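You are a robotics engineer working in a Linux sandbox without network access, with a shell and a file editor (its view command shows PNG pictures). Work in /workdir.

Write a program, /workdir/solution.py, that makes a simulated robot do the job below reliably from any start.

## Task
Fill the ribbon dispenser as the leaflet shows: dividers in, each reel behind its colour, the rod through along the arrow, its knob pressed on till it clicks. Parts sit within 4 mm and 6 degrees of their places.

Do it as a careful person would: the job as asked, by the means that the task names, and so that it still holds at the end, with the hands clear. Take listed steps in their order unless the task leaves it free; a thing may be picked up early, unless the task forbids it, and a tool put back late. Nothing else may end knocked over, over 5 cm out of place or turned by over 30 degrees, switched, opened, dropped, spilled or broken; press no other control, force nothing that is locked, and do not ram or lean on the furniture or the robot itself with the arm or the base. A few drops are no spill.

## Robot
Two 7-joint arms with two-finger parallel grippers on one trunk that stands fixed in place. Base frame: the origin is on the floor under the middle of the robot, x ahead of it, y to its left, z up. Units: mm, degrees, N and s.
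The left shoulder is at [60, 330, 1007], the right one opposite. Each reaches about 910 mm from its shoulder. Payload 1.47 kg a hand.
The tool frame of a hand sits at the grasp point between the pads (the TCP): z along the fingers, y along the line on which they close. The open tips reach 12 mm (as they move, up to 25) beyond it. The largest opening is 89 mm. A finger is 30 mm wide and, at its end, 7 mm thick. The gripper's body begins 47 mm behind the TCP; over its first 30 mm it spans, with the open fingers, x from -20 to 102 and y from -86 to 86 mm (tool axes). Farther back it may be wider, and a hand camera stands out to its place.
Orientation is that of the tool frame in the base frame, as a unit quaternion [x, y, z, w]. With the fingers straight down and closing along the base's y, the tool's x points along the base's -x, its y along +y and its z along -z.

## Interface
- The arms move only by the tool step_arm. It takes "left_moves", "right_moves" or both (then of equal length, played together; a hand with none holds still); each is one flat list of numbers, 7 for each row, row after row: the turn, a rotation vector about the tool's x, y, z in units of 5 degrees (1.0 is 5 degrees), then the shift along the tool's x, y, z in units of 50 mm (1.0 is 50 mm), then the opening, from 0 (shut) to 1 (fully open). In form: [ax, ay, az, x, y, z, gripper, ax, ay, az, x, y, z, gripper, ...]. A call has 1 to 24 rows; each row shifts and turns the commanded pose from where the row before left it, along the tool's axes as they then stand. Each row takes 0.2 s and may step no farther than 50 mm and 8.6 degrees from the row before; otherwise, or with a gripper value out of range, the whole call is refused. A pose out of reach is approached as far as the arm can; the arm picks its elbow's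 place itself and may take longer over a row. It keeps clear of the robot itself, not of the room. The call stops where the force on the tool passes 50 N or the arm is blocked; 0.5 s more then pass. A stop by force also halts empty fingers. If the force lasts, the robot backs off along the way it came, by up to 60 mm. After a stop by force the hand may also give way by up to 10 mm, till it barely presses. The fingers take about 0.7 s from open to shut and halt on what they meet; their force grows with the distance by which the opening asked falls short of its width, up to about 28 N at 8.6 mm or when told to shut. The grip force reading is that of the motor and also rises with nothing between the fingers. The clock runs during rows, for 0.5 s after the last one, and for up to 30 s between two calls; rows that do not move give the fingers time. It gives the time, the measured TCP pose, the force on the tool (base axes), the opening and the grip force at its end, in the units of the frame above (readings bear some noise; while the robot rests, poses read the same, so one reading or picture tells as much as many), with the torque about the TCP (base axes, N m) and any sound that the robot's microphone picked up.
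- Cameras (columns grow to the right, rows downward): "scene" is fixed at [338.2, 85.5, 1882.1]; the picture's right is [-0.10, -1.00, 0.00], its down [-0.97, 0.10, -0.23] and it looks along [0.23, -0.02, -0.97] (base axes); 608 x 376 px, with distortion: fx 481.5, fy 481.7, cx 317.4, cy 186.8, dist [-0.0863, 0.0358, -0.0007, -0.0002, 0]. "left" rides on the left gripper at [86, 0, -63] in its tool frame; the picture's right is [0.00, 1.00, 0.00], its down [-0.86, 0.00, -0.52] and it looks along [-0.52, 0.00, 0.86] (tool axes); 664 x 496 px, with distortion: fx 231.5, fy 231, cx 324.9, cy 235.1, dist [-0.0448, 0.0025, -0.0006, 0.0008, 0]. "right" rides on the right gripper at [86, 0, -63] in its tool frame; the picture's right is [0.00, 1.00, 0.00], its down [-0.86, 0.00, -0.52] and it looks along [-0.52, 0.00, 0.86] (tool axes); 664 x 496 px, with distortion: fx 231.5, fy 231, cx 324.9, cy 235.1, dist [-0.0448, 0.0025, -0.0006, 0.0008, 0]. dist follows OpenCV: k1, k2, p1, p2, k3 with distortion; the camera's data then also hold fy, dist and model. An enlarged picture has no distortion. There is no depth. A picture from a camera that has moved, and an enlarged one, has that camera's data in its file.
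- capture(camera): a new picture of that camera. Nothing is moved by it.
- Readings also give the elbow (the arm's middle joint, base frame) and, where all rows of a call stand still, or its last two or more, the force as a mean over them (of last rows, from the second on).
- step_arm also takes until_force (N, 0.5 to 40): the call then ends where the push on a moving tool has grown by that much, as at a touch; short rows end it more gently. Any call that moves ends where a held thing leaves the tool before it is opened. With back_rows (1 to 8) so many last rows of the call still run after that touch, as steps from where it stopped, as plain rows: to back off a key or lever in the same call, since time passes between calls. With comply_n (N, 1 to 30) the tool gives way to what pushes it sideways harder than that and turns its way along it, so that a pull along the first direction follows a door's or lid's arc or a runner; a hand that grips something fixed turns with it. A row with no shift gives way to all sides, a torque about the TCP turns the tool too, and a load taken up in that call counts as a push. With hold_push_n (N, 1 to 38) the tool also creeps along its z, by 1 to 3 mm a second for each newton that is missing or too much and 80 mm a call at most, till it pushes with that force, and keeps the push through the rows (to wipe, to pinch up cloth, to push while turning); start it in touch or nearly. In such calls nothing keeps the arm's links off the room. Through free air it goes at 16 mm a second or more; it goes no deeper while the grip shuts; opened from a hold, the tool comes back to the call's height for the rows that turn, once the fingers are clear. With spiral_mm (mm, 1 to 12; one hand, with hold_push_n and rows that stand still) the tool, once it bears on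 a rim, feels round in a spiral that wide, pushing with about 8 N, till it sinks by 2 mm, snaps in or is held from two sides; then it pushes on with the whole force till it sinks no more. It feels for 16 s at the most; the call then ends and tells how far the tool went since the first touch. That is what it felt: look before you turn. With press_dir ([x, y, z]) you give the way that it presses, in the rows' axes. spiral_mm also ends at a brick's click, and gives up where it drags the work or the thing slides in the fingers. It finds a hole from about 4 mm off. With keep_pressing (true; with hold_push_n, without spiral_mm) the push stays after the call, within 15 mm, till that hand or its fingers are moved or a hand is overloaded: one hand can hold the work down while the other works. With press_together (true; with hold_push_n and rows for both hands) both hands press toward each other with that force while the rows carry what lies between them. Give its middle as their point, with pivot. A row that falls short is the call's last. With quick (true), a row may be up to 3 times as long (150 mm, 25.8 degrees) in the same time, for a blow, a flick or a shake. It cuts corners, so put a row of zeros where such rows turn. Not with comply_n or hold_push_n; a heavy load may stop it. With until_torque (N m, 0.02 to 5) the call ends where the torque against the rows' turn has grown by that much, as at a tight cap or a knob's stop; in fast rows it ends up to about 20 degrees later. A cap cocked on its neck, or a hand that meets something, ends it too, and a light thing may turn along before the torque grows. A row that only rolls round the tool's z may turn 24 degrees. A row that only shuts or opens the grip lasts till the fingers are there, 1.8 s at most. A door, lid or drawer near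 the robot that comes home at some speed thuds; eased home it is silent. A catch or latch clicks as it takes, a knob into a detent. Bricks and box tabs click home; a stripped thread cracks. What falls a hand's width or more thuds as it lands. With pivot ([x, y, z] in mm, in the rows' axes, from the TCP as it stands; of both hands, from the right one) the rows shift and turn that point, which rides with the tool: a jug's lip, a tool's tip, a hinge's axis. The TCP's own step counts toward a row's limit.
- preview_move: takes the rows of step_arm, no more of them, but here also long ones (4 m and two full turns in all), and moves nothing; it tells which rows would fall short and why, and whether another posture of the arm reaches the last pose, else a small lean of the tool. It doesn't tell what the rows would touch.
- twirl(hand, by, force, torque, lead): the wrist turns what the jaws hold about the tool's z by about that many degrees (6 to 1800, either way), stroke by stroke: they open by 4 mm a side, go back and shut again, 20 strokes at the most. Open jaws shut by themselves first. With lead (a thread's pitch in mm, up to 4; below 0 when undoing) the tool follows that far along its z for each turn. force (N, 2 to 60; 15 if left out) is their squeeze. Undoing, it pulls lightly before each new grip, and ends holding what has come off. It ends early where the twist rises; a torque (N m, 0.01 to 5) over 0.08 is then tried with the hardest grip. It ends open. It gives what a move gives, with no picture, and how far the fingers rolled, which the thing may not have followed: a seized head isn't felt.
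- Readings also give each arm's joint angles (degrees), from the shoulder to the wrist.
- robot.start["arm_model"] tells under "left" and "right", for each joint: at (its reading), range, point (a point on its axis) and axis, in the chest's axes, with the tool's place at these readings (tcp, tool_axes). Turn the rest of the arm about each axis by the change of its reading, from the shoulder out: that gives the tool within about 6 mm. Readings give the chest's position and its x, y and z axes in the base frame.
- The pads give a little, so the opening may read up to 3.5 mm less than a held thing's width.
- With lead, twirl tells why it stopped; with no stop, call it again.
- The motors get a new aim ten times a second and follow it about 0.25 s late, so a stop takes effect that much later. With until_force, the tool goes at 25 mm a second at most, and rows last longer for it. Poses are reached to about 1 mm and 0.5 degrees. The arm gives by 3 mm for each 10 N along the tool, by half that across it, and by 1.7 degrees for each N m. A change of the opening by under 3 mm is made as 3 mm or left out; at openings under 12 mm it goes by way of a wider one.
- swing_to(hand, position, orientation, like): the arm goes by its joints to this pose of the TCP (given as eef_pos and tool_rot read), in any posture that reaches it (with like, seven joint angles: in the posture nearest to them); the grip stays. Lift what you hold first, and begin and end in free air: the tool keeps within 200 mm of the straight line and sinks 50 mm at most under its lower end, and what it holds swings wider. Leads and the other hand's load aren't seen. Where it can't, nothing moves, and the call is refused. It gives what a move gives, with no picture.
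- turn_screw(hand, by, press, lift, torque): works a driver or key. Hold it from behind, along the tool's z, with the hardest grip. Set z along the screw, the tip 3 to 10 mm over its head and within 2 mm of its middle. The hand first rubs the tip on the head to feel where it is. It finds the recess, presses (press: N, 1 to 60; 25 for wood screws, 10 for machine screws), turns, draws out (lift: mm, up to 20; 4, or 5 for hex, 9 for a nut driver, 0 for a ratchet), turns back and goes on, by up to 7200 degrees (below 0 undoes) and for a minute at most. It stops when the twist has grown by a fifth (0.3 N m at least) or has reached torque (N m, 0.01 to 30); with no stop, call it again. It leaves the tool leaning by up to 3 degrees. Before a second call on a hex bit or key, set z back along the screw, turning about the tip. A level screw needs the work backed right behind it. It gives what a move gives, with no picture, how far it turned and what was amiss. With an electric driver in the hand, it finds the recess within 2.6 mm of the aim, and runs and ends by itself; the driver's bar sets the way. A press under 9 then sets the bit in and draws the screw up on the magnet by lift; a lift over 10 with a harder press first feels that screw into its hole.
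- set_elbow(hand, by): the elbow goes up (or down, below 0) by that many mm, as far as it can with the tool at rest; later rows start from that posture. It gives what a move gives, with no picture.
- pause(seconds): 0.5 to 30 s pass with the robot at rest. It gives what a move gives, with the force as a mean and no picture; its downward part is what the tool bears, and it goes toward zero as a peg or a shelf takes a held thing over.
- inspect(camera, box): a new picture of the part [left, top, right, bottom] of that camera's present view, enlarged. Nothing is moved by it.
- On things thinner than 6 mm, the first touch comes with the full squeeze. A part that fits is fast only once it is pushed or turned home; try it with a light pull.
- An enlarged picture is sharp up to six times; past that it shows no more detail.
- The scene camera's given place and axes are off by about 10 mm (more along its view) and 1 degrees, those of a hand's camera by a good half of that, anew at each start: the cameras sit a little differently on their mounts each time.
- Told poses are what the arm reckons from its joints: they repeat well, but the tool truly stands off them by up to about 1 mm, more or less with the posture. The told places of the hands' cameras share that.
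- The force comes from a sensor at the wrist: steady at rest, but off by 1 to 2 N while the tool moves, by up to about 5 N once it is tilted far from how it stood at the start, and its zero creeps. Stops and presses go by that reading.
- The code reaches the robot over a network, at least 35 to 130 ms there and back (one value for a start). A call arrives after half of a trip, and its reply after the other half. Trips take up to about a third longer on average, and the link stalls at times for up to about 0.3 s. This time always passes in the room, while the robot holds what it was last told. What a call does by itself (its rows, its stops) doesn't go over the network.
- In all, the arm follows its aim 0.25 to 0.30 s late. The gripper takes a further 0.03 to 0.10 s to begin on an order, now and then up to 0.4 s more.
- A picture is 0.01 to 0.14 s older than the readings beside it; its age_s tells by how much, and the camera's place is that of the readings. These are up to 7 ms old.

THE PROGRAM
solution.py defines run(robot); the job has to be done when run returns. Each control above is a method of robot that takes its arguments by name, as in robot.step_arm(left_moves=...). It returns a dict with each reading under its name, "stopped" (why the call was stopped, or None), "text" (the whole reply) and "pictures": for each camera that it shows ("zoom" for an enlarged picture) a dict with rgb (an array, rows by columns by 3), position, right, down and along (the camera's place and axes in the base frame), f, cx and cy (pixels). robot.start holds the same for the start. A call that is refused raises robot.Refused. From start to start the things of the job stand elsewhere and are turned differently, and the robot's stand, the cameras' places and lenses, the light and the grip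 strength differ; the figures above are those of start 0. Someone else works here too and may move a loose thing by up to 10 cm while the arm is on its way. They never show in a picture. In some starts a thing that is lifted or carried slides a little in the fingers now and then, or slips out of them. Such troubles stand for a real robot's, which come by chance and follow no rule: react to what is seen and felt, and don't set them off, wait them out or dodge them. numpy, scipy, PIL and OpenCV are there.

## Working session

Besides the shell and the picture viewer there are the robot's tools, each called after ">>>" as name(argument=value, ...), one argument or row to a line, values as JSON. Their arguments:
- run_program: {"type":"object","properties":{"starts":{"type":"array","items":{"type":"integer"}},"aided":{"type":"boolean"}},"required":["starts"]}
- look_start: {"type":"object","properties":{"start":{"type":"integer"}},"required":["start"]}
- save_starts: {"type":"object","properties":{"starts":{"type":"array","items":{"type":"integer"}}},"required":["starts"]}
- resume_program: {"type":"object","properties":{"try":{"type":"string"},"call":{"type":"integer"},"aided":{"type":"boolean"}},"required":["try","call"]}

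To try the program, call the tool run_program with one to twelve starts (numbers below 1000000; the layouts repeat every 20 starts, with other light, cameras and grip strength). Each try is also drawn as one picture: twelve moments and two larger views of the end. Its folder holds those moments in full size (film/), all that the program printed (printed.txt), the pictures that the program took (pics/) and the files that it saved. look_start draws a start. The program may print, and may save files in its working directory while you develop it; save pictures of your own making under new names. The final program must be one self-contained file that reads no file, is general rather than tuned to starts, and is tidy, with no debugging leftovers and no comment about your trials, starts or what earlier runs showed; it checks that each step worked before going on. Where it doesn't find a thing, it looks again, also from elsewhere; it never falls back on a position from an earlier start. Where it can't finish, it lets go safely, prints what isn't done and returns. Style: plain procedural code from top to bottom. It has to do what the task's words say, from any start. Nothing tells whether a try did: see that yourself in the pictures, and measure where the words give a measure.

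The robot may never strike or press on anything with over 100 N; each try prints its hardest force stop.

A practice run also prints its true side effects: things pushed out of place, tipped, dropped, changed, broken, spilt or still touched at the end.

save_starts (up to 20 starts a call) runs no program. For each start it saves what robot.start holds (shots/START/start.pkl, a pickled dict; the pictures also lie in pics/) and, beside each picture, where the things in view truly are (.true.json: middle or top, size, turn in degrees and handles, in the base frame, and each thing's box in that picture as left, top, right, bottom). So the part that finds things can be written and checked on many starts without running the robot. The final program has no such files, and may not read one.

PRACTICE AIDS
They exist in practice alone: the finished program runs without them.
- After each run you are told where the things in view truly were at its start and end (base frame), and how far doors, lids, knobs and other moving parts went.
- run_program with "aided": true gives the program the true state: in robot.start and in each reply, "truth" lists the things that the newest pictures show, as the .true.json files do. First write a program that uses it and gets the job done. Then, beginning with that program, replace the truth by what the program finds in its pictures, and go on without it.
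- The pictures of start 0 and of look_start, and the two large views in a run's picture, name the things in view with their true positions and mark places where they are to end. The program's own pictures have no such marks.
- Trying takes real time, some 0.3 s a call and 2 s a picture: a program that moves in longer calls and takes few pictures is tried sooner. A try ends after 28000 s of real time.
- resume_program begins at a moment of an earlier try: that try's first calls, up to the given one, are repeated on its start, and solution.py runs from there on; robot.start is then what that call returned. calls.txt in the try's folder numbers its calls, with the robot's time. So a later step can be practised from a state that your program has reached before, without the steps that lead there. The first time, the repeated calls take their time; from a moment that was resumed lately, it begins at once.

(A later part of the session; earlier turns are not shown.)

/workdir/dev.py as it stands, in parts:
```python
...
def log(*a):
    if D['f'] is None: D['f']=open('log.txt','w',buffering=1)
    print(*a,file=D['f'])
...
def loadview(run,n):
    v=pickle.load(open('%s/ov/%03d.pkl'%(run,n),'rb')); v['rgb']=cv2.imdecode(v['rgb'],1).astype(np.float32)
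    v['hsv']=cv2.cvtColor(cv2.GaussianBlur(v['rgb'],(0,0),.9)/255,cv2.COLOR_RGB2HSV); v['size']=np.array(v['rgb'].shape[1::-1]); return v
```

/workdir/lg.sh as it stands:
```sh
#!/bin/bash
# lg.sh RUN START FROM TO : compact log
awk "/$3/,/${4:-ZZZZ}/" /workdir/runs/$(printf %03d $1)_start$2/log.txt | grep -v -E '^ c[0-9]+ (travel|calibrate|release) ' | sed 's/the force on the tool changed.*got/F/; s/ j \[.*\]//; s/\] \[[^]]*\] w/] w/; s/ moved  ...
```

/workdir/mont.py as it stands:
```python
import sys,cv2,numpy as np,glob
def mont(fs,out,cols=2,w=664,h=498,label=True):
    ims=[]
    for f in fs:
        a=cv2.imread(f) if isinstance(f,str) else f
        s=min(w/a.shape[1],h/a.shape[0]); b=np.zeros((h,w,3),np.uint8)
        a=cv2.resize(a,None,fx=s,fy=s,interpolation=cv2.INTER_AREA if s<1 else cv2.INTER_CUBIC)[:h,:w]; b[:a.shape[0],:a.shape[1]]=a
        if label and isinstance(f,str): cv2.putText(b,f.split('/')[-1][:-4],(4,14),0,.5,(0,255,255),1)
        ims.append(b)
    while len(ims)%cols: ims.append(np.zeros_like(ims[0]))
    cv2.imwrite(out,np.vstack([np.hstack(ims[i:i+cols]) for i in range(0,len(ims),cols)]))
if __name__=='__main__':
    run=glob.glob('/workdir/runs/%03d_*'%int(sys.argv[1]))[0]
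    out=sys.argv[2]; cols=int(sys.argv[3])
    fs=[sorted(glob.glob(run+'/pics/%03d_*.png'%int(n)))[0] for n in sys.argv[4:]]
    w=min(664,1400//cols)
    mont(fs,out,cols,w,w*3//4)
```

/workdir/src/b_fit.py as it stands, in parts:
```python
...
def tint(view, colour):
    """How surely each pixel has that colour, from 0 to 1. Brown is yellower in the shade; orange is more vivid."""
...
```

>>> run_program(
  starts=[6,7,9,11,13,15,16,17],
  aided=true,
)

```text
start 6: the program ran to its end; ended at 1309 s after 825 calls; force stops 0; side effects: tee basket was pushed out of place; picture: runs/016_start6/film.png
truly, at the start (base frame, mm): dispenser frame middle [566.0, -27.0, 768.0], turned 117.0 degrees; ribbon divider middle [637.0, 376.0, 768.0], turned -90.0 degrees; ribbon divider middle [637.0, 328.0, 768.0], turned -90.0 degrees; ribbon divider middle [637.0, 280.0, 768.0], turned -90.0 degrees; ribbon divider middle [637.0, 232.0, 768.0], turned -90.0 degrees; ribbon divider middle [637.0, 184.0, 768.0], turned -90.0 degrees; blue satin reel middle [620.0, -310.0, 771.0], turned -180.0 degrees; yellow satin reel middle [510.0, -385.0, 771.0], turned -180.0 degrees; red satin reel middle [510.0, -235.0, 771.0], turned -180.0 degrees; green satin reel middle [620.0, -235.0, 771.0], turned -180.0 degrees; purple satin reel middle [620.0, -385.0, 771.0], turned -180.0 degrees; orange satin reel middle [510.0, -310.0, 771.0], turned -180.0 degrees; ribbon rod middle [544.0, 280.0, 763.0], turned 0.0 degrees; rod end knob middle [485.0, 240.0, 762.0], turned -82.0 degrees; pink parts tray middle [585.0, 280.0, 752.0], turned -90.0 degrees; white reel tray middle [580.0, -310.0, 746.0], turned -90.0 degrees
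truly, at the end (base frame, mm): dispenser frame middle [594.0, -25.0, 776.0], turned -90.0 degrees; ribbon divider middle [593.0, 50.0, 786.0], turned -90.0 degrees; ribbon divider middle [594.0, -102.0, 776.0], turned -90.0 degrees; ribbon divider middle [594.0, -65.0, 778.0], turned -90.0 degrees; ribbon divider middle [593.0, 11.0, 783.0], turned -90.0 degrees; ribbon divider middle [594.0, -27.0, 781.0], turned -90.0 degrees; blue satin reel middle [594.0, 69.0, 790.0], turned 135.0 degrees; yellow satin reel middle [592.0, 32.0, 787.0], turned 78.0 degrees; red satin reel middle [595.0, -7.0, 785.0], turned 123.0 degrees; green satin reel middle [596.0, -45.0, 783.0], turned 144.0 degrees; purple satin reel middle [598.0, -82.0, 780.0], turned 153.0 degrees; orange satin reel middle [595.0, -122.0, 778.0], turned 126.0 degrees; ribbon rod middle [575.0, 233.0, 763.0], turned -173.0 degrees; rod end knob middle [634.0, 246.0, 762.0], turned 10.0 degrees; white reel tray middle [572.0, -436.0, 746.0], turned -89.0 degrees; pink parts tray middle [538.0, 201.0, 752.0], turned 97.0 degrees
Trouble: the divider 1 slipped out.
Trouble: the rod is not where it was.
Trouble: the rod does not go through.
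Trouble: the divider 4 is not where it was.
Trouble: the divider 3 is not where it was.
Trouble: the left hand was stopped, or lost what it held.
Trouble: the divider 3 is not where it was.
Trouble: the divider 3 is not where it was.
Trouble: the divider 3 is not where it was.
Trouble: the divider 3 is not where it was.
Trouble: the divider 3 is not where it was.
Stopped: the divider 3 does not go into its place. Not done: divider 3, divider 4, rod, knob.

start 7: the program ran to its end; ended at 929 s after 567 calls; force stops 0; side effects: none; picture: runs/016_start7/film.png
truly, at the start (base frame, mm): dispenser frame middle [638.0, -136.0, 768.0], turned -31.0 degrees; ribbon divider middle [737.0, 276.0, 768.0], turned -90.0 degrees; ribbon divider middle [737.0, 228.0, 768.0], turned -90.0 degrees; ribbon divider middle [737.0, 180.0, 768.0], turned -90.0 degrees; ribbon divider middle [737.0, 132.0, 768.0], turned -90.0 degrees; ribbon divider middle [737.0, 84.0, 768.0], turned -90.0 degrees; blue satin reel middle [732.0, -396.0, 771.0], turned -179.0 degrees; yellow satin reel middle [624.0, -473.0, 771.0], turned -179.0 degrees; red satin reel middle [620.0, -323.0, 771.0], turned -179.0 degrees; green satin reel middle [730.0, -321.0, 771.0], turned -179.0 degrees; purple satin reel middle [734.0, -471.0, 771.0], turned -179.0 degrees; orange satin reel middle [622.0, -398.0, 771.0], turned -179.0 degrees; ribbon rod middle [644.0, 180.0, 763.0], turned 0.0 degrees; rod end knob middle [585.0, 140.0, 762.0], turned -82.0 degrees
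truly, at the end (base frame, mm): dispenser frame middle [588.0, -95.0, 768.0], turned -90.0 degrees; ribbon divider middle [588.0, -19.0, 773.0], turned -90.0 degrees; ribbon divider middle [588.0, -95.0, 773.0], turned -90.0 degrees; ribbon divider middle [589.0, -57.0, 773.0], turned -90.0 degrees; ribbon divider middle [588.0, -171.0, 773.0], turned -90.0 degrees; ribbon divider middle [588.0, -133.0, 773.0], turned -90.0 degrees; blue satin reel middle [588.0, 0.0, 776.0], turned 0.0 degrees; yellow satin reel middle [588.0, -38.0, 776.0], turned 0.0 degrees; red satin reel middle [588.0, -76.0, 776.0], turned 0.0 degrees; green satin reel middle [587.0, -114.0, 776.0], turned 0.0 degrees; purple satin reel middle [588.0, -152.0, 776.0], turned 0.0 degrees; orange satin reel middle [588.0, -190.0, 776.0], turned 0.0 degrees; ribbon rod middle [588.0, -92.0, 775.0], turned 0.0 degrees; rod end knob middle [588.0, -225.0, 775.0], turned 0.0 degrees; white reel tray middle [692.0, -397.0, 746.0], turned -89.0 degrees; pink parts tray middle [684.0, 180.0, 752.0], turned -90.0 degrees
Trouble: the fingers did not shut on the frame.
The dispenser is filled.

start 9: the program ran to its end; ended at 256 s after 193 calls; force stops 0; side effects: none; picture: runs/016_start9/film.png
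truly, at the start (base frame, mm): dispenser frame middle [488.0, -119.0, 768.0], turned -76.0 degrees; ribbon divider middle [539.0, 276.0, 768.0], turned -91.0 degrees; ribbon divider middle [538.0, 228.0, 768.0], turned -91.0 degrees; ribbon divider middle [537.0, 180.0, 768.0], turned -91.0 degrees; ribbon divider middle [536.0, 132.0, 768.0], turned -91.0 degrees; ribbon divider middle [535.0, 84.0, 768.0], turned -91.0 degrees; blue satin reel middle [508.0, -399.0, 771.0], turned -178.0 degrees; yellow satin reel middle [400.0, -477.0, 771.0], turned -178.0 degrees; red satin reel middle [396.0, -327.0, 771.0], turned -178.0 degrees; green satin reel middle [506.0, -324.0, 771.0], turned -178.0 degrees; purple satin reel middle [510.0, -474.0, 771.0], turned -178.0 degrees; orange satin reel middle [398.0, -402.0, 771.0], turned -178.0 degrees; ribbon rod middle [444.0, 181.0, 763.0], turned -1.0 degrees; rod end knob middle [384.0, 143.0, 762.0], turned -83.0 degrees; pink parts tray middle [485.0, 181.0, 752.0], turned -91.0 degrees; white reel tray middle [468.0, -400.0, 746.0], turned -88.0 degrees
truly, at the end (base frame, mm): dispenser frame middle [488.0, -119.0, 768.0], turned -76.0 degrees; ribbon divider middle [539.0, 276.0, 768.0], turned -91.0 degrees; ribbon divider middle [538.0, 228.0, 768.0], turned -91.0 degrees; ribbon divider middle [537.0, 180.0, 768.0], turned -91.0 degrees; ribbon divider middle [536.0, 132.0, 768.0], turned -91.0 degrees; ribbon divider middle [535.0, 84.0, 768.0], turned -91.0 degrees; blue satin reel middle [508.0, -399.0, 771.0], turned -178.0 degrees; yellow satin reel middle [400.0, -477.0, 771.0], turned -178.0 degrees; red satin reel middle [396.0, -327.0, 771.0], turned -178.0 degrees; green satin reel middle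 [506.0, -324.0, 771.0], turned -178.0 degrees; purple satin reel middle [510.0, -474.0, 771.0], turned -178.0 degrees; orange satin reel middle [398.0, -402.0, 771.0], turned -178.0 degrees; ribbon rod middle [444.0, 181.0, 763.0], turned -1.0 degrees; rod end knob middle [384.0, 143.0, 762.0], turned -83.0 degrees; white reel tray middle [468.0, -400.0, 746.0], turned -88.0 degrees; pink parts tray middle [485.0, 181.0, 752.0], turned -91.0 degrees
Trouble: swing_to was refused: it found no way there; nothing moved.
Trouble: swing_to was refused: it found no way there; nothing moved.
Trouble: swing_to was refused: it found no way there; nothing moved.
Trouble: swing_to was refused: it found no way there; nothing moved.
Trouble: swing_to was refused: it found no way there; nothing moved.
Trouble: swing_to was refused: it found no way there; nothing moved.
Stopped: too many troubles. Not done: everything.

start 11: the program ran to its end; ended at 1151 s after 672 calls; force stops 0; side effects: none; picture: runs/016_start11/film.png
truly, at the start (base frame, mm): dispenser frame middle [509.0, -53.0, 768.0], turned 50.0 degrees; ribbon divider middle [637.0, 326.0, 768.0], turned -90.0 degrees; ribbon divider middle [637.0, 278.0, 768.0], turned -90.0 degrees; ribbon divider middle [637.0, 230.0, 768.0], turned -90.0 degrees; ribbon divider middle [637.0, 182.0, 768.0], turned -90.0 degrees; ribbon divider middle [637.0, 134.0, 768.0], turned -90.0 degrees; blue satin reel middle [634.0, -337.0, 771.0], turned 180.0 degrees; yellow satin reel middle [524.0, -412.0, 771.0], turned 180.0 degrees; red satin reel middle [525.0, -262.0, 771.0], turned 180.0 degrees; green satin reel middle [635.0, -262.0, 771.0], turned 180.0 degrees; purple satin reel middle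 [634.0, -412.0, 771.0], turned 180.0 degrees; orange satin reel middle [524.0, -337.0, 771.0], turned 180.0 degrees; ribbon rod middle [544.0, 230.0, 763.0], turned 0.0 degrees; rod end knob middle [485.0, 190.0, 762.0], turned -82.0 degrees; pink parts tray middle [585.0, 230.0, 752.0], turned -90.0 degrees; white reel tray middle [594.0, -337.0, 746.0], turned -90.0 degrees
truly, at the end (base frame, mm): dispenser frame middle [587.0, -60.0, 768.0], turned -90.0 degrees; ribbon divider middle [480.0, -19.0, 763.0], turned -90.0 degrees; ribbon divider middle [586.0, -135.0, 773.0], turned -90.0 degrees; ribbon divider middle [482.0, -19.0, 809.0], turned -90.0 degrees; ribbon divider middle [586.0, -59.0, 773.0], turned -90.0 degrees; ribbon divider middle [638.0, 136.0, 768.0], turned -90.0 degrees; blue satin reel middle [634.0, -337.0, 771.0], turned 180.0 degrees; yellow satin reel middle [524.0, -412.0, 771.0], turned 180.0 degrees; red satin reel middle [525.0, -262.0, 771.0], turned 180.0 degrees; green satin reel middle [635.0, -262.0, 771.0], turned 180.0 degrees; purple satin reel middle [634.0, -412.0, 771.0], turned 180.0 degrees; orange satin reel middle [524.0, -337.0, 771.0], turned 180.0 degrees; ribbon rod middle [545.0, 231.0, 763.0], turned 1.0 degrees; rod end knob middle [485.0, 191.0, 762.0], turned -85.0 degrees; white reel tray middle [594.0, -337.0, 746.0], turned -90.0 degrees; pink parts tray middle [585.0, 231.0, 752.0], turned -90.0 degrees
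Trouble: the fingers met something beside the divider 3.
Trouble: the divider 3 is not where it was.
Trouble: the divider 4 is not where it was.
Trouble: the divider 4 is not where it was.
Trouble: the divider 4 is not where it was.
Trouble: the divider 4 is not where it was.
Trouble: the divider 4 is not where it was.
Trouble: the divider 4 is not where it was.
Trouble: the divider 4 does not sit in the fingers as it should.
Trouble: the fingers met something beside the divider 2.
Trouble: the divider 2 is not where it was.
Trouble: the divider 2 is not where it was.
Trouble: the divider 2 is not where it was.
Trouble: the divider 2 is not where it was.
Trouble: the divider 2 is not where it was.
Trouble: the divider 2 is not where it was.
Stopped: the divider 2 does not go into its place. Not done: divider 2, divider 4, divider 5, blue reel, yellow reel, red reel, green reel, purple reel, orange reel, rod, knob.

start 13: the program ran to its end; ended at 626 s after 387 calls; force stops 0; side effects: none; picture: runs/016_start13/film.png
truly, at the start (base frame, mm): dispenser frame middle [513.0, -79.0, 768.0], turned -40.0 degrees; ribbon divider middle [637.0, 326.0, 768.0], turned -90.0 degrees; ribbon divider middle [637.0, 278.0, 768.0], turned -90.0 degrees; ribbon divider middle [637.0, 230.0, 768.0], turned -90.0 degrees; ribbon divider middle [637.0, 182.0, 768.0], turned -90.0 degrees; ribbon divider middle [637.0, 134.0, 768.0], turned -90.0 degrees; blue satin reel middle [616.0, -354.0, 771.0], turned 176.0 degrees; yellow satin reel middle [501.0, -421.0, 771.0], turned 176.0 degrees; red satin reel middle [511.0, -272.0, 771.0], turned 176.0 degrees; green satin reel middle [621.0, -279.0, 771.0], turned 176.0 degrees; purple satin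 reel middle [611.0, -429.0, 771.0], turned 176.0 degrees; orange satin reel middle [506.0, -347.0, 771.0], turned 176.0 degrees; ribbon rod middle [544.0, 230.0, 763.0], turned 0.0 degrees; rod end knob middle [485.0, 190.0, 762.0], turned -82.0 degrees; white reel tray middle [576.0, -351.0, 746.0], turned -94.0 degrees; pink parts tray middle [585.0, 230.0, 752.0], turned -90.0 degrees
truly, at the end (base frame, mm): dispenser frame middle [595.0, -70.0, 768.0], turned -90.0 degrees; ribbon divider middle [595.0, -70.0, 773.0], turned -90.0 degrees; ribbon divider middle [595.0, 6.0, 773.0], turned -90.0 degrees; ribbon divider middle [594.0, -146.0, 773.0], turned -90.0 degrees; ribbon divider middle [594.0, -32.0, 773.0], turned -90.0 degrees; ribbon divider middle [595.0, -108.0, 773.0], turned -90.0 degrees; blue satin reel middle [616.0, -354.0, 771.0], turned 176.0 degrees; yellow satin reel middle [501.0, -421.0, 771.0], turned 176.0 degrees; red satin reel middle [511.0, -272.0, 771.0], turned 176.0 degrees; green satin reel middle [621.0, -279.0, 771.0], turned 176.0 degrees; purple satin reel middle [611.0, -429.0, 771.0], turned 176.0 degrees; orange satin reel middle [506.0, -347.0, 771.0], turned 176.0 degrees; ribbon rod middle [544.0, 230.0, 763.0], turned 0.0 degrees; rod end knob middle [485.0, 190.0, 762.0], turned -85.0 degrees; white reel tray middle [576.0, -351.0, 746.0], turned -94.0 degrees; pink parts tray middle [585.0, 230.0, 752.0], turned -90.0 degrees
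Trouble: the fingers met something beside the divider 5.
Trouble: the divider 5 is not where it was.
Trouble: the divider 5 is not where it was.
Trouble: the divider 5 is not where it was.
Trouble: the divider 5 is not where it was.
Trouble: the divider 5 is not where it was.
Trouble: the divider 5 is not where it was.
Stopped: the divider 5 does not go into its place. Not done: divider 5, blue reel, yellow reel, red reel, green reel, purple reel, orange reel, rod, knob.

start 15: the program ran to its end; ended at 999 s after 586 calls; force stops 0; side effects: none; picture: runs/016_start15/film.png
truly, at the start (base frame, mm): dispenser frame middle [582.0, -122.0, 768.0], turned -160.0 degrees; ribbon divider middle [687.0, 276.0, 768.0], turned -90.0 degrees; ribbon divider middle [687.0, 228.0, 768.0], turned -90.0 degrees; ribbon divider middle [687.0, 180.0, 768.0], turned -90.0 degrees; ribbon divider middle [687.0, 132.0, 768.0], turned -90.0 degrees; ribbon divider middle [687.0, 84.0, 768.0], turned -90.0 degrees; blue satin reel middle [671.0, -393.0, 771.0], turned 178.0 degrees; yellow satin reel middle [558.0, -463.0, 771.0], turned 178.0 degrees; red satin reel middle [564.0, -314.0, 771.0], turned 178.0 degrees; green satin reel middle [674.0, -318.0, 771.0], turned 178.0 degrees; purple satin reel middle [668.0, -468.0, 771.0], turned 178.0 degrees; orange satin reel middle [561.0, -388.0, 771.0], turned 178.0 degrees; ribbon rod middle [594.0, 180.0, 763.0], turned 0.0 degrees; rod end knob middle [535.0, 140.0, 762.0], turned -82.0 degrees; pink parts tray middle [635.0, 180.0, 752.0], turned -90.0 degrees; white reel tray middle [631.0, -391.0, 746.0], turned -92.0 degrees
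truly, at the end (base frame, mm): dispenser frame middle [537.0, -95.0, 768.0], turned -90.0 degrees; ribbon divider middle [536.0, -19.0, 773.0], turned -90.0 degrees; ribbon divider middle [537.0, -57.0, 773.0], turned -90.0 degrees; ribbon divider middle [537.0, -171.0, 773.0], turned -90.0 degrees; ribbon divider middle [537.0, -133.0, 773.0], turned -90.0 degrees; ribbon divider middle [537.0, -95.0, 773.0], turned -90.0 degrees; blue satin reel middle [538.0, 1.0, 776.0], turned -180.0 degrees; yellow satin reel middle [537.0, -38.0, 776.0], turned -179.0 degrees; red satin reel middle [537.0, -76.0, 776.0], turned -180.0 degrees; green satin reel middle [538.0, -114.0, 776.0], turned 0.0 degrees; purple satin reel middle [538.0, -152.0, 776.0], turned 1.0 degrees; orange satin reel middle [539.0, -190.0, 776.0], turned -179.0 degrees; ribbon rod middle [536.0, -92.0, 775.0], turned 0.0 degrees; rod end knob middle [537.0, -225.0, 775.0], turned 1.0 degrees; white reel tray middle [632.0, -391.0, 746.0], turned -92.0 degrees; pink parts tray middle [635.0, 181.0, 752.0], turned -90.0 degrees
Trouble: the rod is not where it was.
The dispenser is filled.

start 16: the program ran to its end; ended at 912 s after 602 calls; force stops 0; side effects: none; picture: runs/016_start16/film.png
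truly, at the start (base frame, mm): dispenser frame middle [691.0, -50.0, 768.0], turned 150.0 degrees; ribbon divider middle [737.0, 326.0, 768.0], turned -90.0 degrees; ribbon divider middle [737.0, 278.0, 768.0], turned -90.0 degrees; ribbon divider middle [737.0, 230.0, 768.0], turned -90.0 degrees; ribbon divider middle [737.0, 182.0, 768.0], turned -90.0 degrees; ribbon divider middle [737.0, 134.0, 768.0], turned -90.0 degrees; blue satin reel middle [706.0, -353.0, 771.0], turned -180.0 degrees; yellow satin reel middle [597.0, -429.0, 771.0], turned -180.0 degrees; red satin reel middle [596.0, -279.0, 771.0], turned -180.0 degrees; green satin reel middle [706.0, -278.0, 771.0], turned -180.0 degrees; purple satin reel middle [707.0, -428.0, 771.0], turned -180.0 degrees; orange satin reel middle [596.0, -354.0, 771.0], turned -180.0 degrees; ribbon rod middle [644.0, 230.0, 763.0], turned 0.0 degrees; rod end knob middle [585.0, 190.0, 762.0], turned -82.0 degrees; white reel tray middle [666.0, -353.0, 746.0], turned -90.0 degrees
truly, at the end (base frame, mm): dispenser frame middle [590.0, -73.0, 768.0], turned -91.0 degrees; ribbon divider middle [591.0, 3.0, 773.0], turned -91.0 degrees; ribbon divider middle [590.0, -35.0, 773.0], turned -91.0 degrees; ribbon divider middle [589.0, -149.0, 773.0], turned -91.0 degrees; ribbon divider middle [590.0, -73.0, 773.0], turned -91.0 degrees; ribbon divider middle [589.0, -111.0, 773.0], turned -91.0 degrees; blue satin reel middle [706.0, -353.0, 771.0], turned -180.0 degrees; yellow satin reel middle [597.0, -429.0, 771.0], turned -180.0 degrees; red satin reel middle [596.0, -279.0, 771.0], turned -180.0 degrees; green satin reel middle [706.0, -278.0, 771.0], turned -180.0 degrees; purple satin reel middle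 [707.0, -428.0, 771.0], turned -180.0 degrees; orange satin reel middle [596.0, -354.0, 771.0], turned -180.0 degrees; ribbon rod middle [644.0, 230.0, 763.0], turned 0.0 degrees; rod end knob middle [585.0, 190.0, 762.0], turned -85.0 degrees; white reel tray middle [666.0, -353.0, 746.0], turned -90.0 degrees; pink parts tray middle [685.0, 230.0, 752.0], turned -90.0 degrees
Trouble: the divider 5 is not where it was.
Trouble: the divider 5 is not where it was.
Trouble: the divider 5 is not where it was.
Trouble: the fingers did not shut on the divider 5.
Trouble: the divider 5 is not where it was.
Trouble: the fingers did not shut on the divider 5.
Trouble: the divider 5 is not where it was.
Stopped: the divider 5 does not go into its place. Not done: divider 5, blue reel, yellow reel, red reel, green reel, purple reel, orange reel, rod, knob.

start 17: the program ran to its end; ended at 1850 s after 1016 calls; force stops 0; side effects: none; picture: runs/016_start17/film.png
truly, at the start (base frame, mm): dispenser frame middle [640.0, -93.0, 768.0], turned 14.0 degrees; ribbon divider middle [687.0, 276.0, 768.0], turned -90.0 degrees; ribbon divider middle [687.0, 228.0, 768.0], turned -90.0 degrees; ribbon divider middle [687.0, 180.0, 768.0], turned -90.0 degrees; ribbon divider middle [687.0, 132.0, 768.0], turned -90.0 degrees; ribbon divider middle [687.0, 84.0, 768.0], turned -90.0 degrees; blue satin reel middle [679.0, -396.0, 771.0], turned 177.0 degrees; yellow satin reel middle [565.0, -466.0, 771.0], turned 177.0 degrees; red satin reel middle [573.0, -316.0, 771.0], turned 177.0 degrees; green satin reel middle [683.0, -321.0, 771.0], turned 177.0 degrees; purple satin reel middle [675.0, -471.0, 771.0], turned 177.0 degrees; orange satin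 reel middle [569.0, -391.0, 771.0], turned 177.0 degrees; ribbon rod middle [594.0, 180.0, 763.0], turned 0.0 degrees; rod end knob middle [535.0, 140.0, 762.0], turned -82.0 degrees; white reel tray middle [639.0, -394.0, 746.0], turned -93.0 degrees; pink parts tray middle [635.0, 180.0, 752.0], turned -90.0 degrees
truly, at the end (base frame, mm): dispenser frame middle [537.0, -27.0, 776.0], turned -93.0 degrees; ribbon divider middle [539.0, 10.0, 783.0], turned -93.0 degrees; ribbon divider middle [533.0, -103.0, 776.0], turned -93.0 degrees; ribbon divider middle [537.0, -28.0, 781.0], turned -93.0 degrees; ribbon divider middle [541.0, 48.0, 785.0], turned -93.0 degrees; ribbon divider middle [535.0, -65.0, 778.0], turned -93.0 degrees; blue satin reel middle [542.0, 68.0, 789.0], turned 91.0 degrees; yellow satin reel middle [541.0, 30.0, 787.0], turned 91.0 degrees; red satin reel middle [537.0, -8.0, 785.0], turned 91.0 degrees; green satin reel middle [537.0, -46.0, 782.0], turned 91.0 degrees; purple satin reel middle [538.0, -83.0, 780.0], turned 161.0 degrees; orange satin reel middle [527.0, -123.0, 777.0], turned 13.0 degrees; ribbon rod middle [533.0, 232.0, 763.0], turned -178.0 degrees; rod end knob middle [660.0, -51.0, 751.0], turned -80.0 degrees; pink parts tray middle [493.0, 208.0, 752.0], turned 91.0 degrees; white reel tray middle [689.0, -442.0, 746.0], turned -84.0 degrees
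Trouble: the divider 5 is not where it was.
Trouble: the divider 5 is not where it was.
Trouble: the divider 5 is not where it was.
Trouble: the rod does not go through.
Trouble: the rod met something before the frame.
Trouble: the frame is not where it was.
Trouble: the fingers did not shut on the frame.
Trouble: the frame is not to be found.
Trouble: the frame is not where it was.
Trouble: the frame is not to be found.
Trouble: the frame is not where it was.
Trouble: the frame is not to be found.
Trouble: the frame is not where it was.
Trouble: the frame is not to be found.
Trouble: the frame is not where it was.
Trouble: the frame is not to be found.
Trouble: the frame is not where it was.
Trouble: the frame is not to be found.
Stopped: too many troubles. Not done: rod, knob.
```

```bash
cd /workdir; ./lg.sh 16 13 'insert_divider divider 5' | head -70
```

```text
>> insert_divider divider 5
>> find divider 5
 fit54 recognise DIVIDER pics [221] q0.69 [637.5 278.0 771.7|-0.2 0.1 90.0] vs [0.5 0. 0.7] yaw -90.0 tilt 0
 c222 find l: [489.7 373.5 930.4] h-0 err [0.7 0.48 0.55] w 88.9 F [-0.3, -0.2, 0.2] 
 fit55 recognise DIVIDER pics [221, 223] q0.63 [637.5 278.0 771.9|-0.3 0.1 90.0] vs [ 0.5 -0. 0.9] yaw -90.0 tilt 0
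<< find [637.5 278.0 771.9|-0.3 0.1 90.0]
>> take left divider 5
 fit56 take DIVIDER pics [226] q0.73 [638.4 278.4 773.0|0.3 -0.1 -89.9] vs [1.5 0.4 2. ] yaw -90.0 tilt 0
 c227 take l: [632.3 278.3 830.1] h-0 err [ 0.06 -0.14 0.32] w 27.6 F [-0.3, -0.3, -0.1] 
 c228 take l: [632.4 278.1 789.3] h-0 err [ 0.16 -0.27 -0.48] w 27.6 F [-0.4, 0.2, 0.0] 
 c229 take l: [632.4 278.3 789.4] h0 w 3.9 F [-0.6, 0.2, 0.0] 
 c230 carry l: [588.3 5. 852.2] h-0 err [-0.18 -0.39 -0.09] w 3.9 F [-0.2, 0.0, 0.2] 
 c233 insert_divider l: [588.8 4.7 820.7] h-0 err [ 0.35 -0.72 -0.17] w 3.9 F [-0.3, 0.1, -0.1] 
 TRUE 234 ribbon divider [593.0, 4.0, 799.0] -90.0 0 was [594. -33. 801.]
 fit57 locate_frame FRAME pics [234] q0.99 [595.1 -70.0 775.8|0.1 -0.0 -90.0] vs [ 1.1 0. -0.2] yaw -90.0 tilt 0
 fit58 insert_divider FRAME pics [234, 235] q0.99 [594.9 -70.0 775.7|0.1 -0.1 -90.0] vs [ 1. 0. -0.3] yaw -90.0 tilt 0
 fit59 locate_frame FRAME pics [236] q0.96 [594.2 -70.7 776.0|0.1 -0.1 -90.1] vs [ 0.2 -0.7 0. ] yaw -90.0 tilt 0
 fit60 witness FRAME pics [236, 237] q0.96 [594.3 -70.7 775.9|0.1 -0.1 -90.1] vs [ 0.3 -0.7 -0.1] yaw -90.0 tilt 0
 fit61 regard DIVIDER pics [237] q0.94 [593.4 4.5 801.8|-0.2 -0.2 -89.9] vs [ 0.4 0.5 -1.2] yaw -90.0 tilt 0
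 c238 insert_divider l: [590.4 5.7 814.3] h-0 err [ 0.18 -0.51 -0.21] w 3.9 F [-0.1, 0.2, 0.0] 
 ! call 239 stopped in row 9 (left hand): F []
 c239 insert_divider l: [590.4 6.1 794.6] h-0 err [ 0.13 -0.09 1.09] w 3.9 F [-0.1, 0.0, 0.3] STOP
>> check left
 TRUE 248 ribbon divider [595.0, 6.0, 773.0] -90.0 0 was [593. 4. 799.]
 fit62 locate_frame FRAME pics [248] q0.98 [594.3 -70.7 776.6|0.1 -0.1 -90.1] vs [-0.7 -0.7 0.6] yaw -90.0 tilt 0
<< check 4 0.50/0.3 0.59/0.7 0.46/0.5 0.40/0.4 0.25/0.3
>> insert_divider divider 5
>> find divider 5
 fit63 recognise DIVIDER pics [252] q0.63 [599.4 -58.7 763.1|-1.4 43.8 -91.2] vs [ 4.4 13.4 -12.1] yaw -90.0 tilt 0
 c253 find l: [ 488.9 -153.8 930.4] h0 err [-0.1 -0.08 0.55] w 88.9 F [-0.2, 0.0, -0.1] 
 fit64 recognise DIVIDER pics [252, 254] q0.58 [599.4 -62.8 765.3|-1.2 19.0 -91.4] vs [ 4.4 8.1 -10.5] yaw -90.0 tilt 0
 fit65 recognise DIVIDER pics [258] q0.94 [599.2 16.5 751.4|-176.7 64.0 93.0] vs [ 4.2 13.2 -20.3] yaw -90.0 tilt 0
 c259 find l: [488.5 111.5 929.1] h-0 err [-0.5 -0.02 -0.75] w 88.9 F [-0.3, -0.3, 0.0] 
 fit66 recognise DIVIDER pics [258, 260] q0.90 [599.3 16.4 753.4|-178.8 63.0 91.0] vs [ 4.3 13.1 -18.2] yaw -90.0 tilt 0
<< find [599.3 16.4 753.4|-178.8 63.0 91.0]
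>> free_spot left divider 5
<< free_spot [484.0 12.0 741.8|180.0 90.0 0.0]
>> take left divider 5
 fit67 take DIVIDER pics [263] q0.53 [597.9 15.0 753.4|-178.9 62.3 91.3] vs [ 2.9 11.6 -18.2] yaw -90.0 tilt 0
 c264 take l: [598. 14.1 816.8] h-89 err [-0.52 0.02 -0.4 ] w 74.9 F [0.0, -0.3, -0.4] 
 ! call 265 stopped in row 6 (left hand): F []
 c265 take l: [598.3 13.6 785.4] h-89 err [ 0.14 -0.48 8.2 ] w 74.9 F [0.0, 0.1, 0.7] STOP
>> let_go
PRINT Trouble: the fingers met something beside the divider 5.
>> check left
 fit68 locate_frame FRAME pics [273] q0.99 [594.5 -70.6 776.7|0.1 -0.1 -90.1] vs [-0.5 -0.6 0.7] yaw -90.0 tilt 0
<< check 4 0.49/0.3 0.55/0.7 0.44/0.6 0.40/0.4 0.22/0.3
>> insert_divider divider 5
>> find divider 5
 fit69 recognise DIVIDER pics [277] q0.57 [599.2 -47.7 756.2|2.3 66.5 92.1] vs [ 5.2 -18.4 -18. ] yaw -90.0 tilt 0
 c278 find l: [ 488.9 -142.5 929.4] h0 err [-0.1 0.17 -0.45] w 86.8 F [-0.2, -0.2, 0.1] 
 fit70 recognise DIVIDER pics [277, 279] q0.84 [595.9 -69.4 769.4|-0.1 -0.0 88.3] vs [ 0.9 0.6 -6.6] yaw -90.0 tilt 0
<< find [595.9 -69.4 769.4|-0.1 -0.0 88.3]
>> take left divider 5
 fit71 take DIVIDER pics [282] q0.29 [595.7 -69.7 769.4|0.1 0.1 -89.2] vs [ 0.7 0.3 -6.6] yaw -90.0 tilt 0
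>> let_go
PRINT Trouble: the divider 5 is not where it was.
>> check left
 fit72 locate_frame FRAME pics [289] q0.99 [594.4 -71.1 776.8|0.1 -0.1 -90.1] vs [-0.6 -1.2 0.8] yaw -90.0 tilt 0
<< check 4 0.57/0.3 0.60/0.8 0.48/0.5 0.40/0.4 0.25/0.3
>> insert_divider divider 5
>> find divider 5
 fit73 recognise DIVIDER pics [295] q1.01 [595.0 -71.4 768.8|0.0 -0.3 89.6] vs [ 0. -1.4 -7.2] yaw -90.0 tilt 0
 c296 find r: [ 489.5 -165.7 929. ] h-0 err [ 0.5 0.68 -0.85] w 88.4 F [0.3, -0.2, 0.1] 
 fit74 recognise DIVIDER pics [295, 297] q0.98 [594.0 -71.3 768.7|0.1 -0.4 89.4] vs [-1. -1.3 -7.3] yaw -90.0 tilt 0
<< find [594.0 -71.3 768.7|0.1 -0.4 89.4]
>> take left divider 5
 fit75 take DIVIDER pics [302] q0.32 [593.8 -69.5 768.8|-0.1 0.4 -89.5] vs [-1.2 0.5 -7.2] yaw -90.0 tilt 0
>> let_go
PRINT Trouble: the divider 5 is not where it was.
```

```bash
cd /workdir; cat > t22.py <<'E'
from dev import *
import sys
out=[]
for run,n in (('runs/016_start13',248),('runs/016_start11',None),('runs/016_start16',None)):
    if n is None:
        import re
        L=open(run+'/log.txt').read(); n=int(re.findall(r'locate_frame FRAME pics \[(\d+)\].*\n<< check',L)[4])
    v=loadview(run,n)
    a=np.clip(v['rgb'],0,255).astype(np.uint8)[...,::-1]
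    b=np.dstack([tint(v,'mat'),tint(v,'wood'),tint(v,'brown')])*255
    out.append(np.hstack([a,b.astype(np.uint8)]))
    print(a.shape)
w=min(o.shape[1] for o in out)
cv2.imwrite('my/a.jpg',np.vstack([cv2.resize(o,(1600,600)) for o in out]))
E
python t22.py; grep -h '<< check' runs/016_*/log.txt | head -80 | cut -c1-140 | awk 'NR%2==0'
```

```text
(498, 664, 3)
(498, 664, 3)
(498, 664, 3)
<< check 2 0.55/0.5 0.41/0.6
<< check 2 0.53/0.3 0.42/1.1 0.38/0.6
<< check 3 0.52/0.4 0.36/0.6 0.35/0.5 0.35/0.5
<< check 3 0.55/0.4 0.39/0.6 0.33/0.6 0.37/0.5
<< check 3 0.51/0.4 0.36/0.5 0.36/0.6 0.35/0.5
<< check 3 0.53/0.3 0.37/0.5 0.33/0.5 0.36/0.4
<< check 2 0.57/0.3 0.24/1.9 0.65/0.5 0.23/1.3
<< check 2 0.52/0.2 0.23/1.9 0.63/0.5 0.23/1.3
<< check 2 0.52/0.2 0.18/1.9 0.64/0.5 0.25/1.2
<< check 2 0.53/0.2 0.23/1.8 0.60/0.5 0.24/1.2
<< check 2 0.39/0.3 0.56/0.8
<< check 4 0.52/0.3 0.55/0.7 0.45/0.6 0.40/0.4
<< check 4 0.49/0.3 0.55/0.7 0.44/0.6 0.40/0.4 0.22/0.3
<< check 4 0.53/0.3 0.53/0.8 0.47/0.5 0.38/0.4 0.19/0.3
<< check 4 0.52/0.3 0.60/0.7 0.49/0.5 0.40/0.4 0.17/0.3
<< check 4 0.53/0.3 0.58/0.7 0.46/0.5 0.36/0.4 0.32/0.3
<< check 2 0.94/0.2 0.94/0.2
<< check 4 0.91/0.2 0.94/0.2 0.94/0.1 0.86/0.3
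<< check 6 0.97/0.2 0.97/0.1 0.90/0.2 0.71/0.2 0.95/0.1 0.70/1.5
<< check 8 0.98/0.2 0.95/0.1 0.87/0.2 0.95/0.2 0.93/0.3 0.69/1.9 0.78/1.3 0.80/1.2
<< check 10 0.84/0.3 0.59/0.1 0.83/0.2 0.99/0.2 0.91/0.3 0.71/1.8 0.79/1.3 0.81/1.2 0.59/0.8 0.60/1.3
<< check 11 0.95/0.3 0.87/0.2 0.96/0.2 0.72/0.3 0.86/0.6 0.89/1.3 0.77/1.0 0.76/1.1 0.72/1.0 0.77/1.1 0.77/1.2 0.00/0.3
<< check 13 0.84/0.5 0.79/0.5 0.88/0.4 0.92/0.4 0.86/0.6 0.76/1.8 0.80/1.4 0.80/1.1 0.63/0.8 0.63/1.2 0.67/1.6 0.25/0.4 0.62/0.7
<< check 2 0.55/0.6 0.67/0.4
<< check 4 0.67/0.6 0.64/0.5 0.58/0.6 0.47/0.7
<< check 4 0.59/0.6 0.67/0.4 0.60/0.6 0.43/0.6 0.36/0.2
<< check 4 0.56/0.6 0.64/0.4 0.58/0.6 0.41/0.5 0.32/0.3
<< check 4 0.62/0.6 0.74/0.5 0.55/0.6 0.44/0.5 0.32/0.4
<< check 4 0.60/0.6 0.61/0.5 0.52/0.5 0.42/0.5 0.31/0.2
<< check 2 0.80/0.1 0.73/0.6
<< check 4 0.70/0.1 0.72/0.5 0.56/0.3 0.66/0.5
<< check 4 0.64/0.1 0.64/0.5 0.68/0.3 0.57/0.5 0.31/0.2
<< check 5 0.85/0.1 0.69/0.5 0.60/0.3 0.55/0.4 0.51/0.2
<< check 7 0.66/0.2 0.90/0.5 0.94/0.3 0.93/0.4 0.60/0.2 0.73/1.4 0.85/1.2
<< check 9 0.91/0.2 0.83/0.5 0.60/0.2 0.91/0.5 0.88/0.2 0.70/0.7 0.82/1.3 0.80/0.9 0.74/1.2
<< check 11 0.85/0.1 0.86/0.4 0.91/0.3 0.95/0.4 0.88/0.2 0.71/1.5 0.85/1.2 0.76/0.9 0.71/1.3 0.56/1.5 0.79/1.2
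<< check 0 0.06/0.3
<< check 2 0.42/0.4 0.69/0.5
<< check 4 0.37/0.4 0.56/0.6 0.65/0.8 0.63/0.7
<< check 6 0.30/0.4 0.55/0.4 0.66/0.5 0.63/0.3 0.67/0.4 0.70/0.8
```

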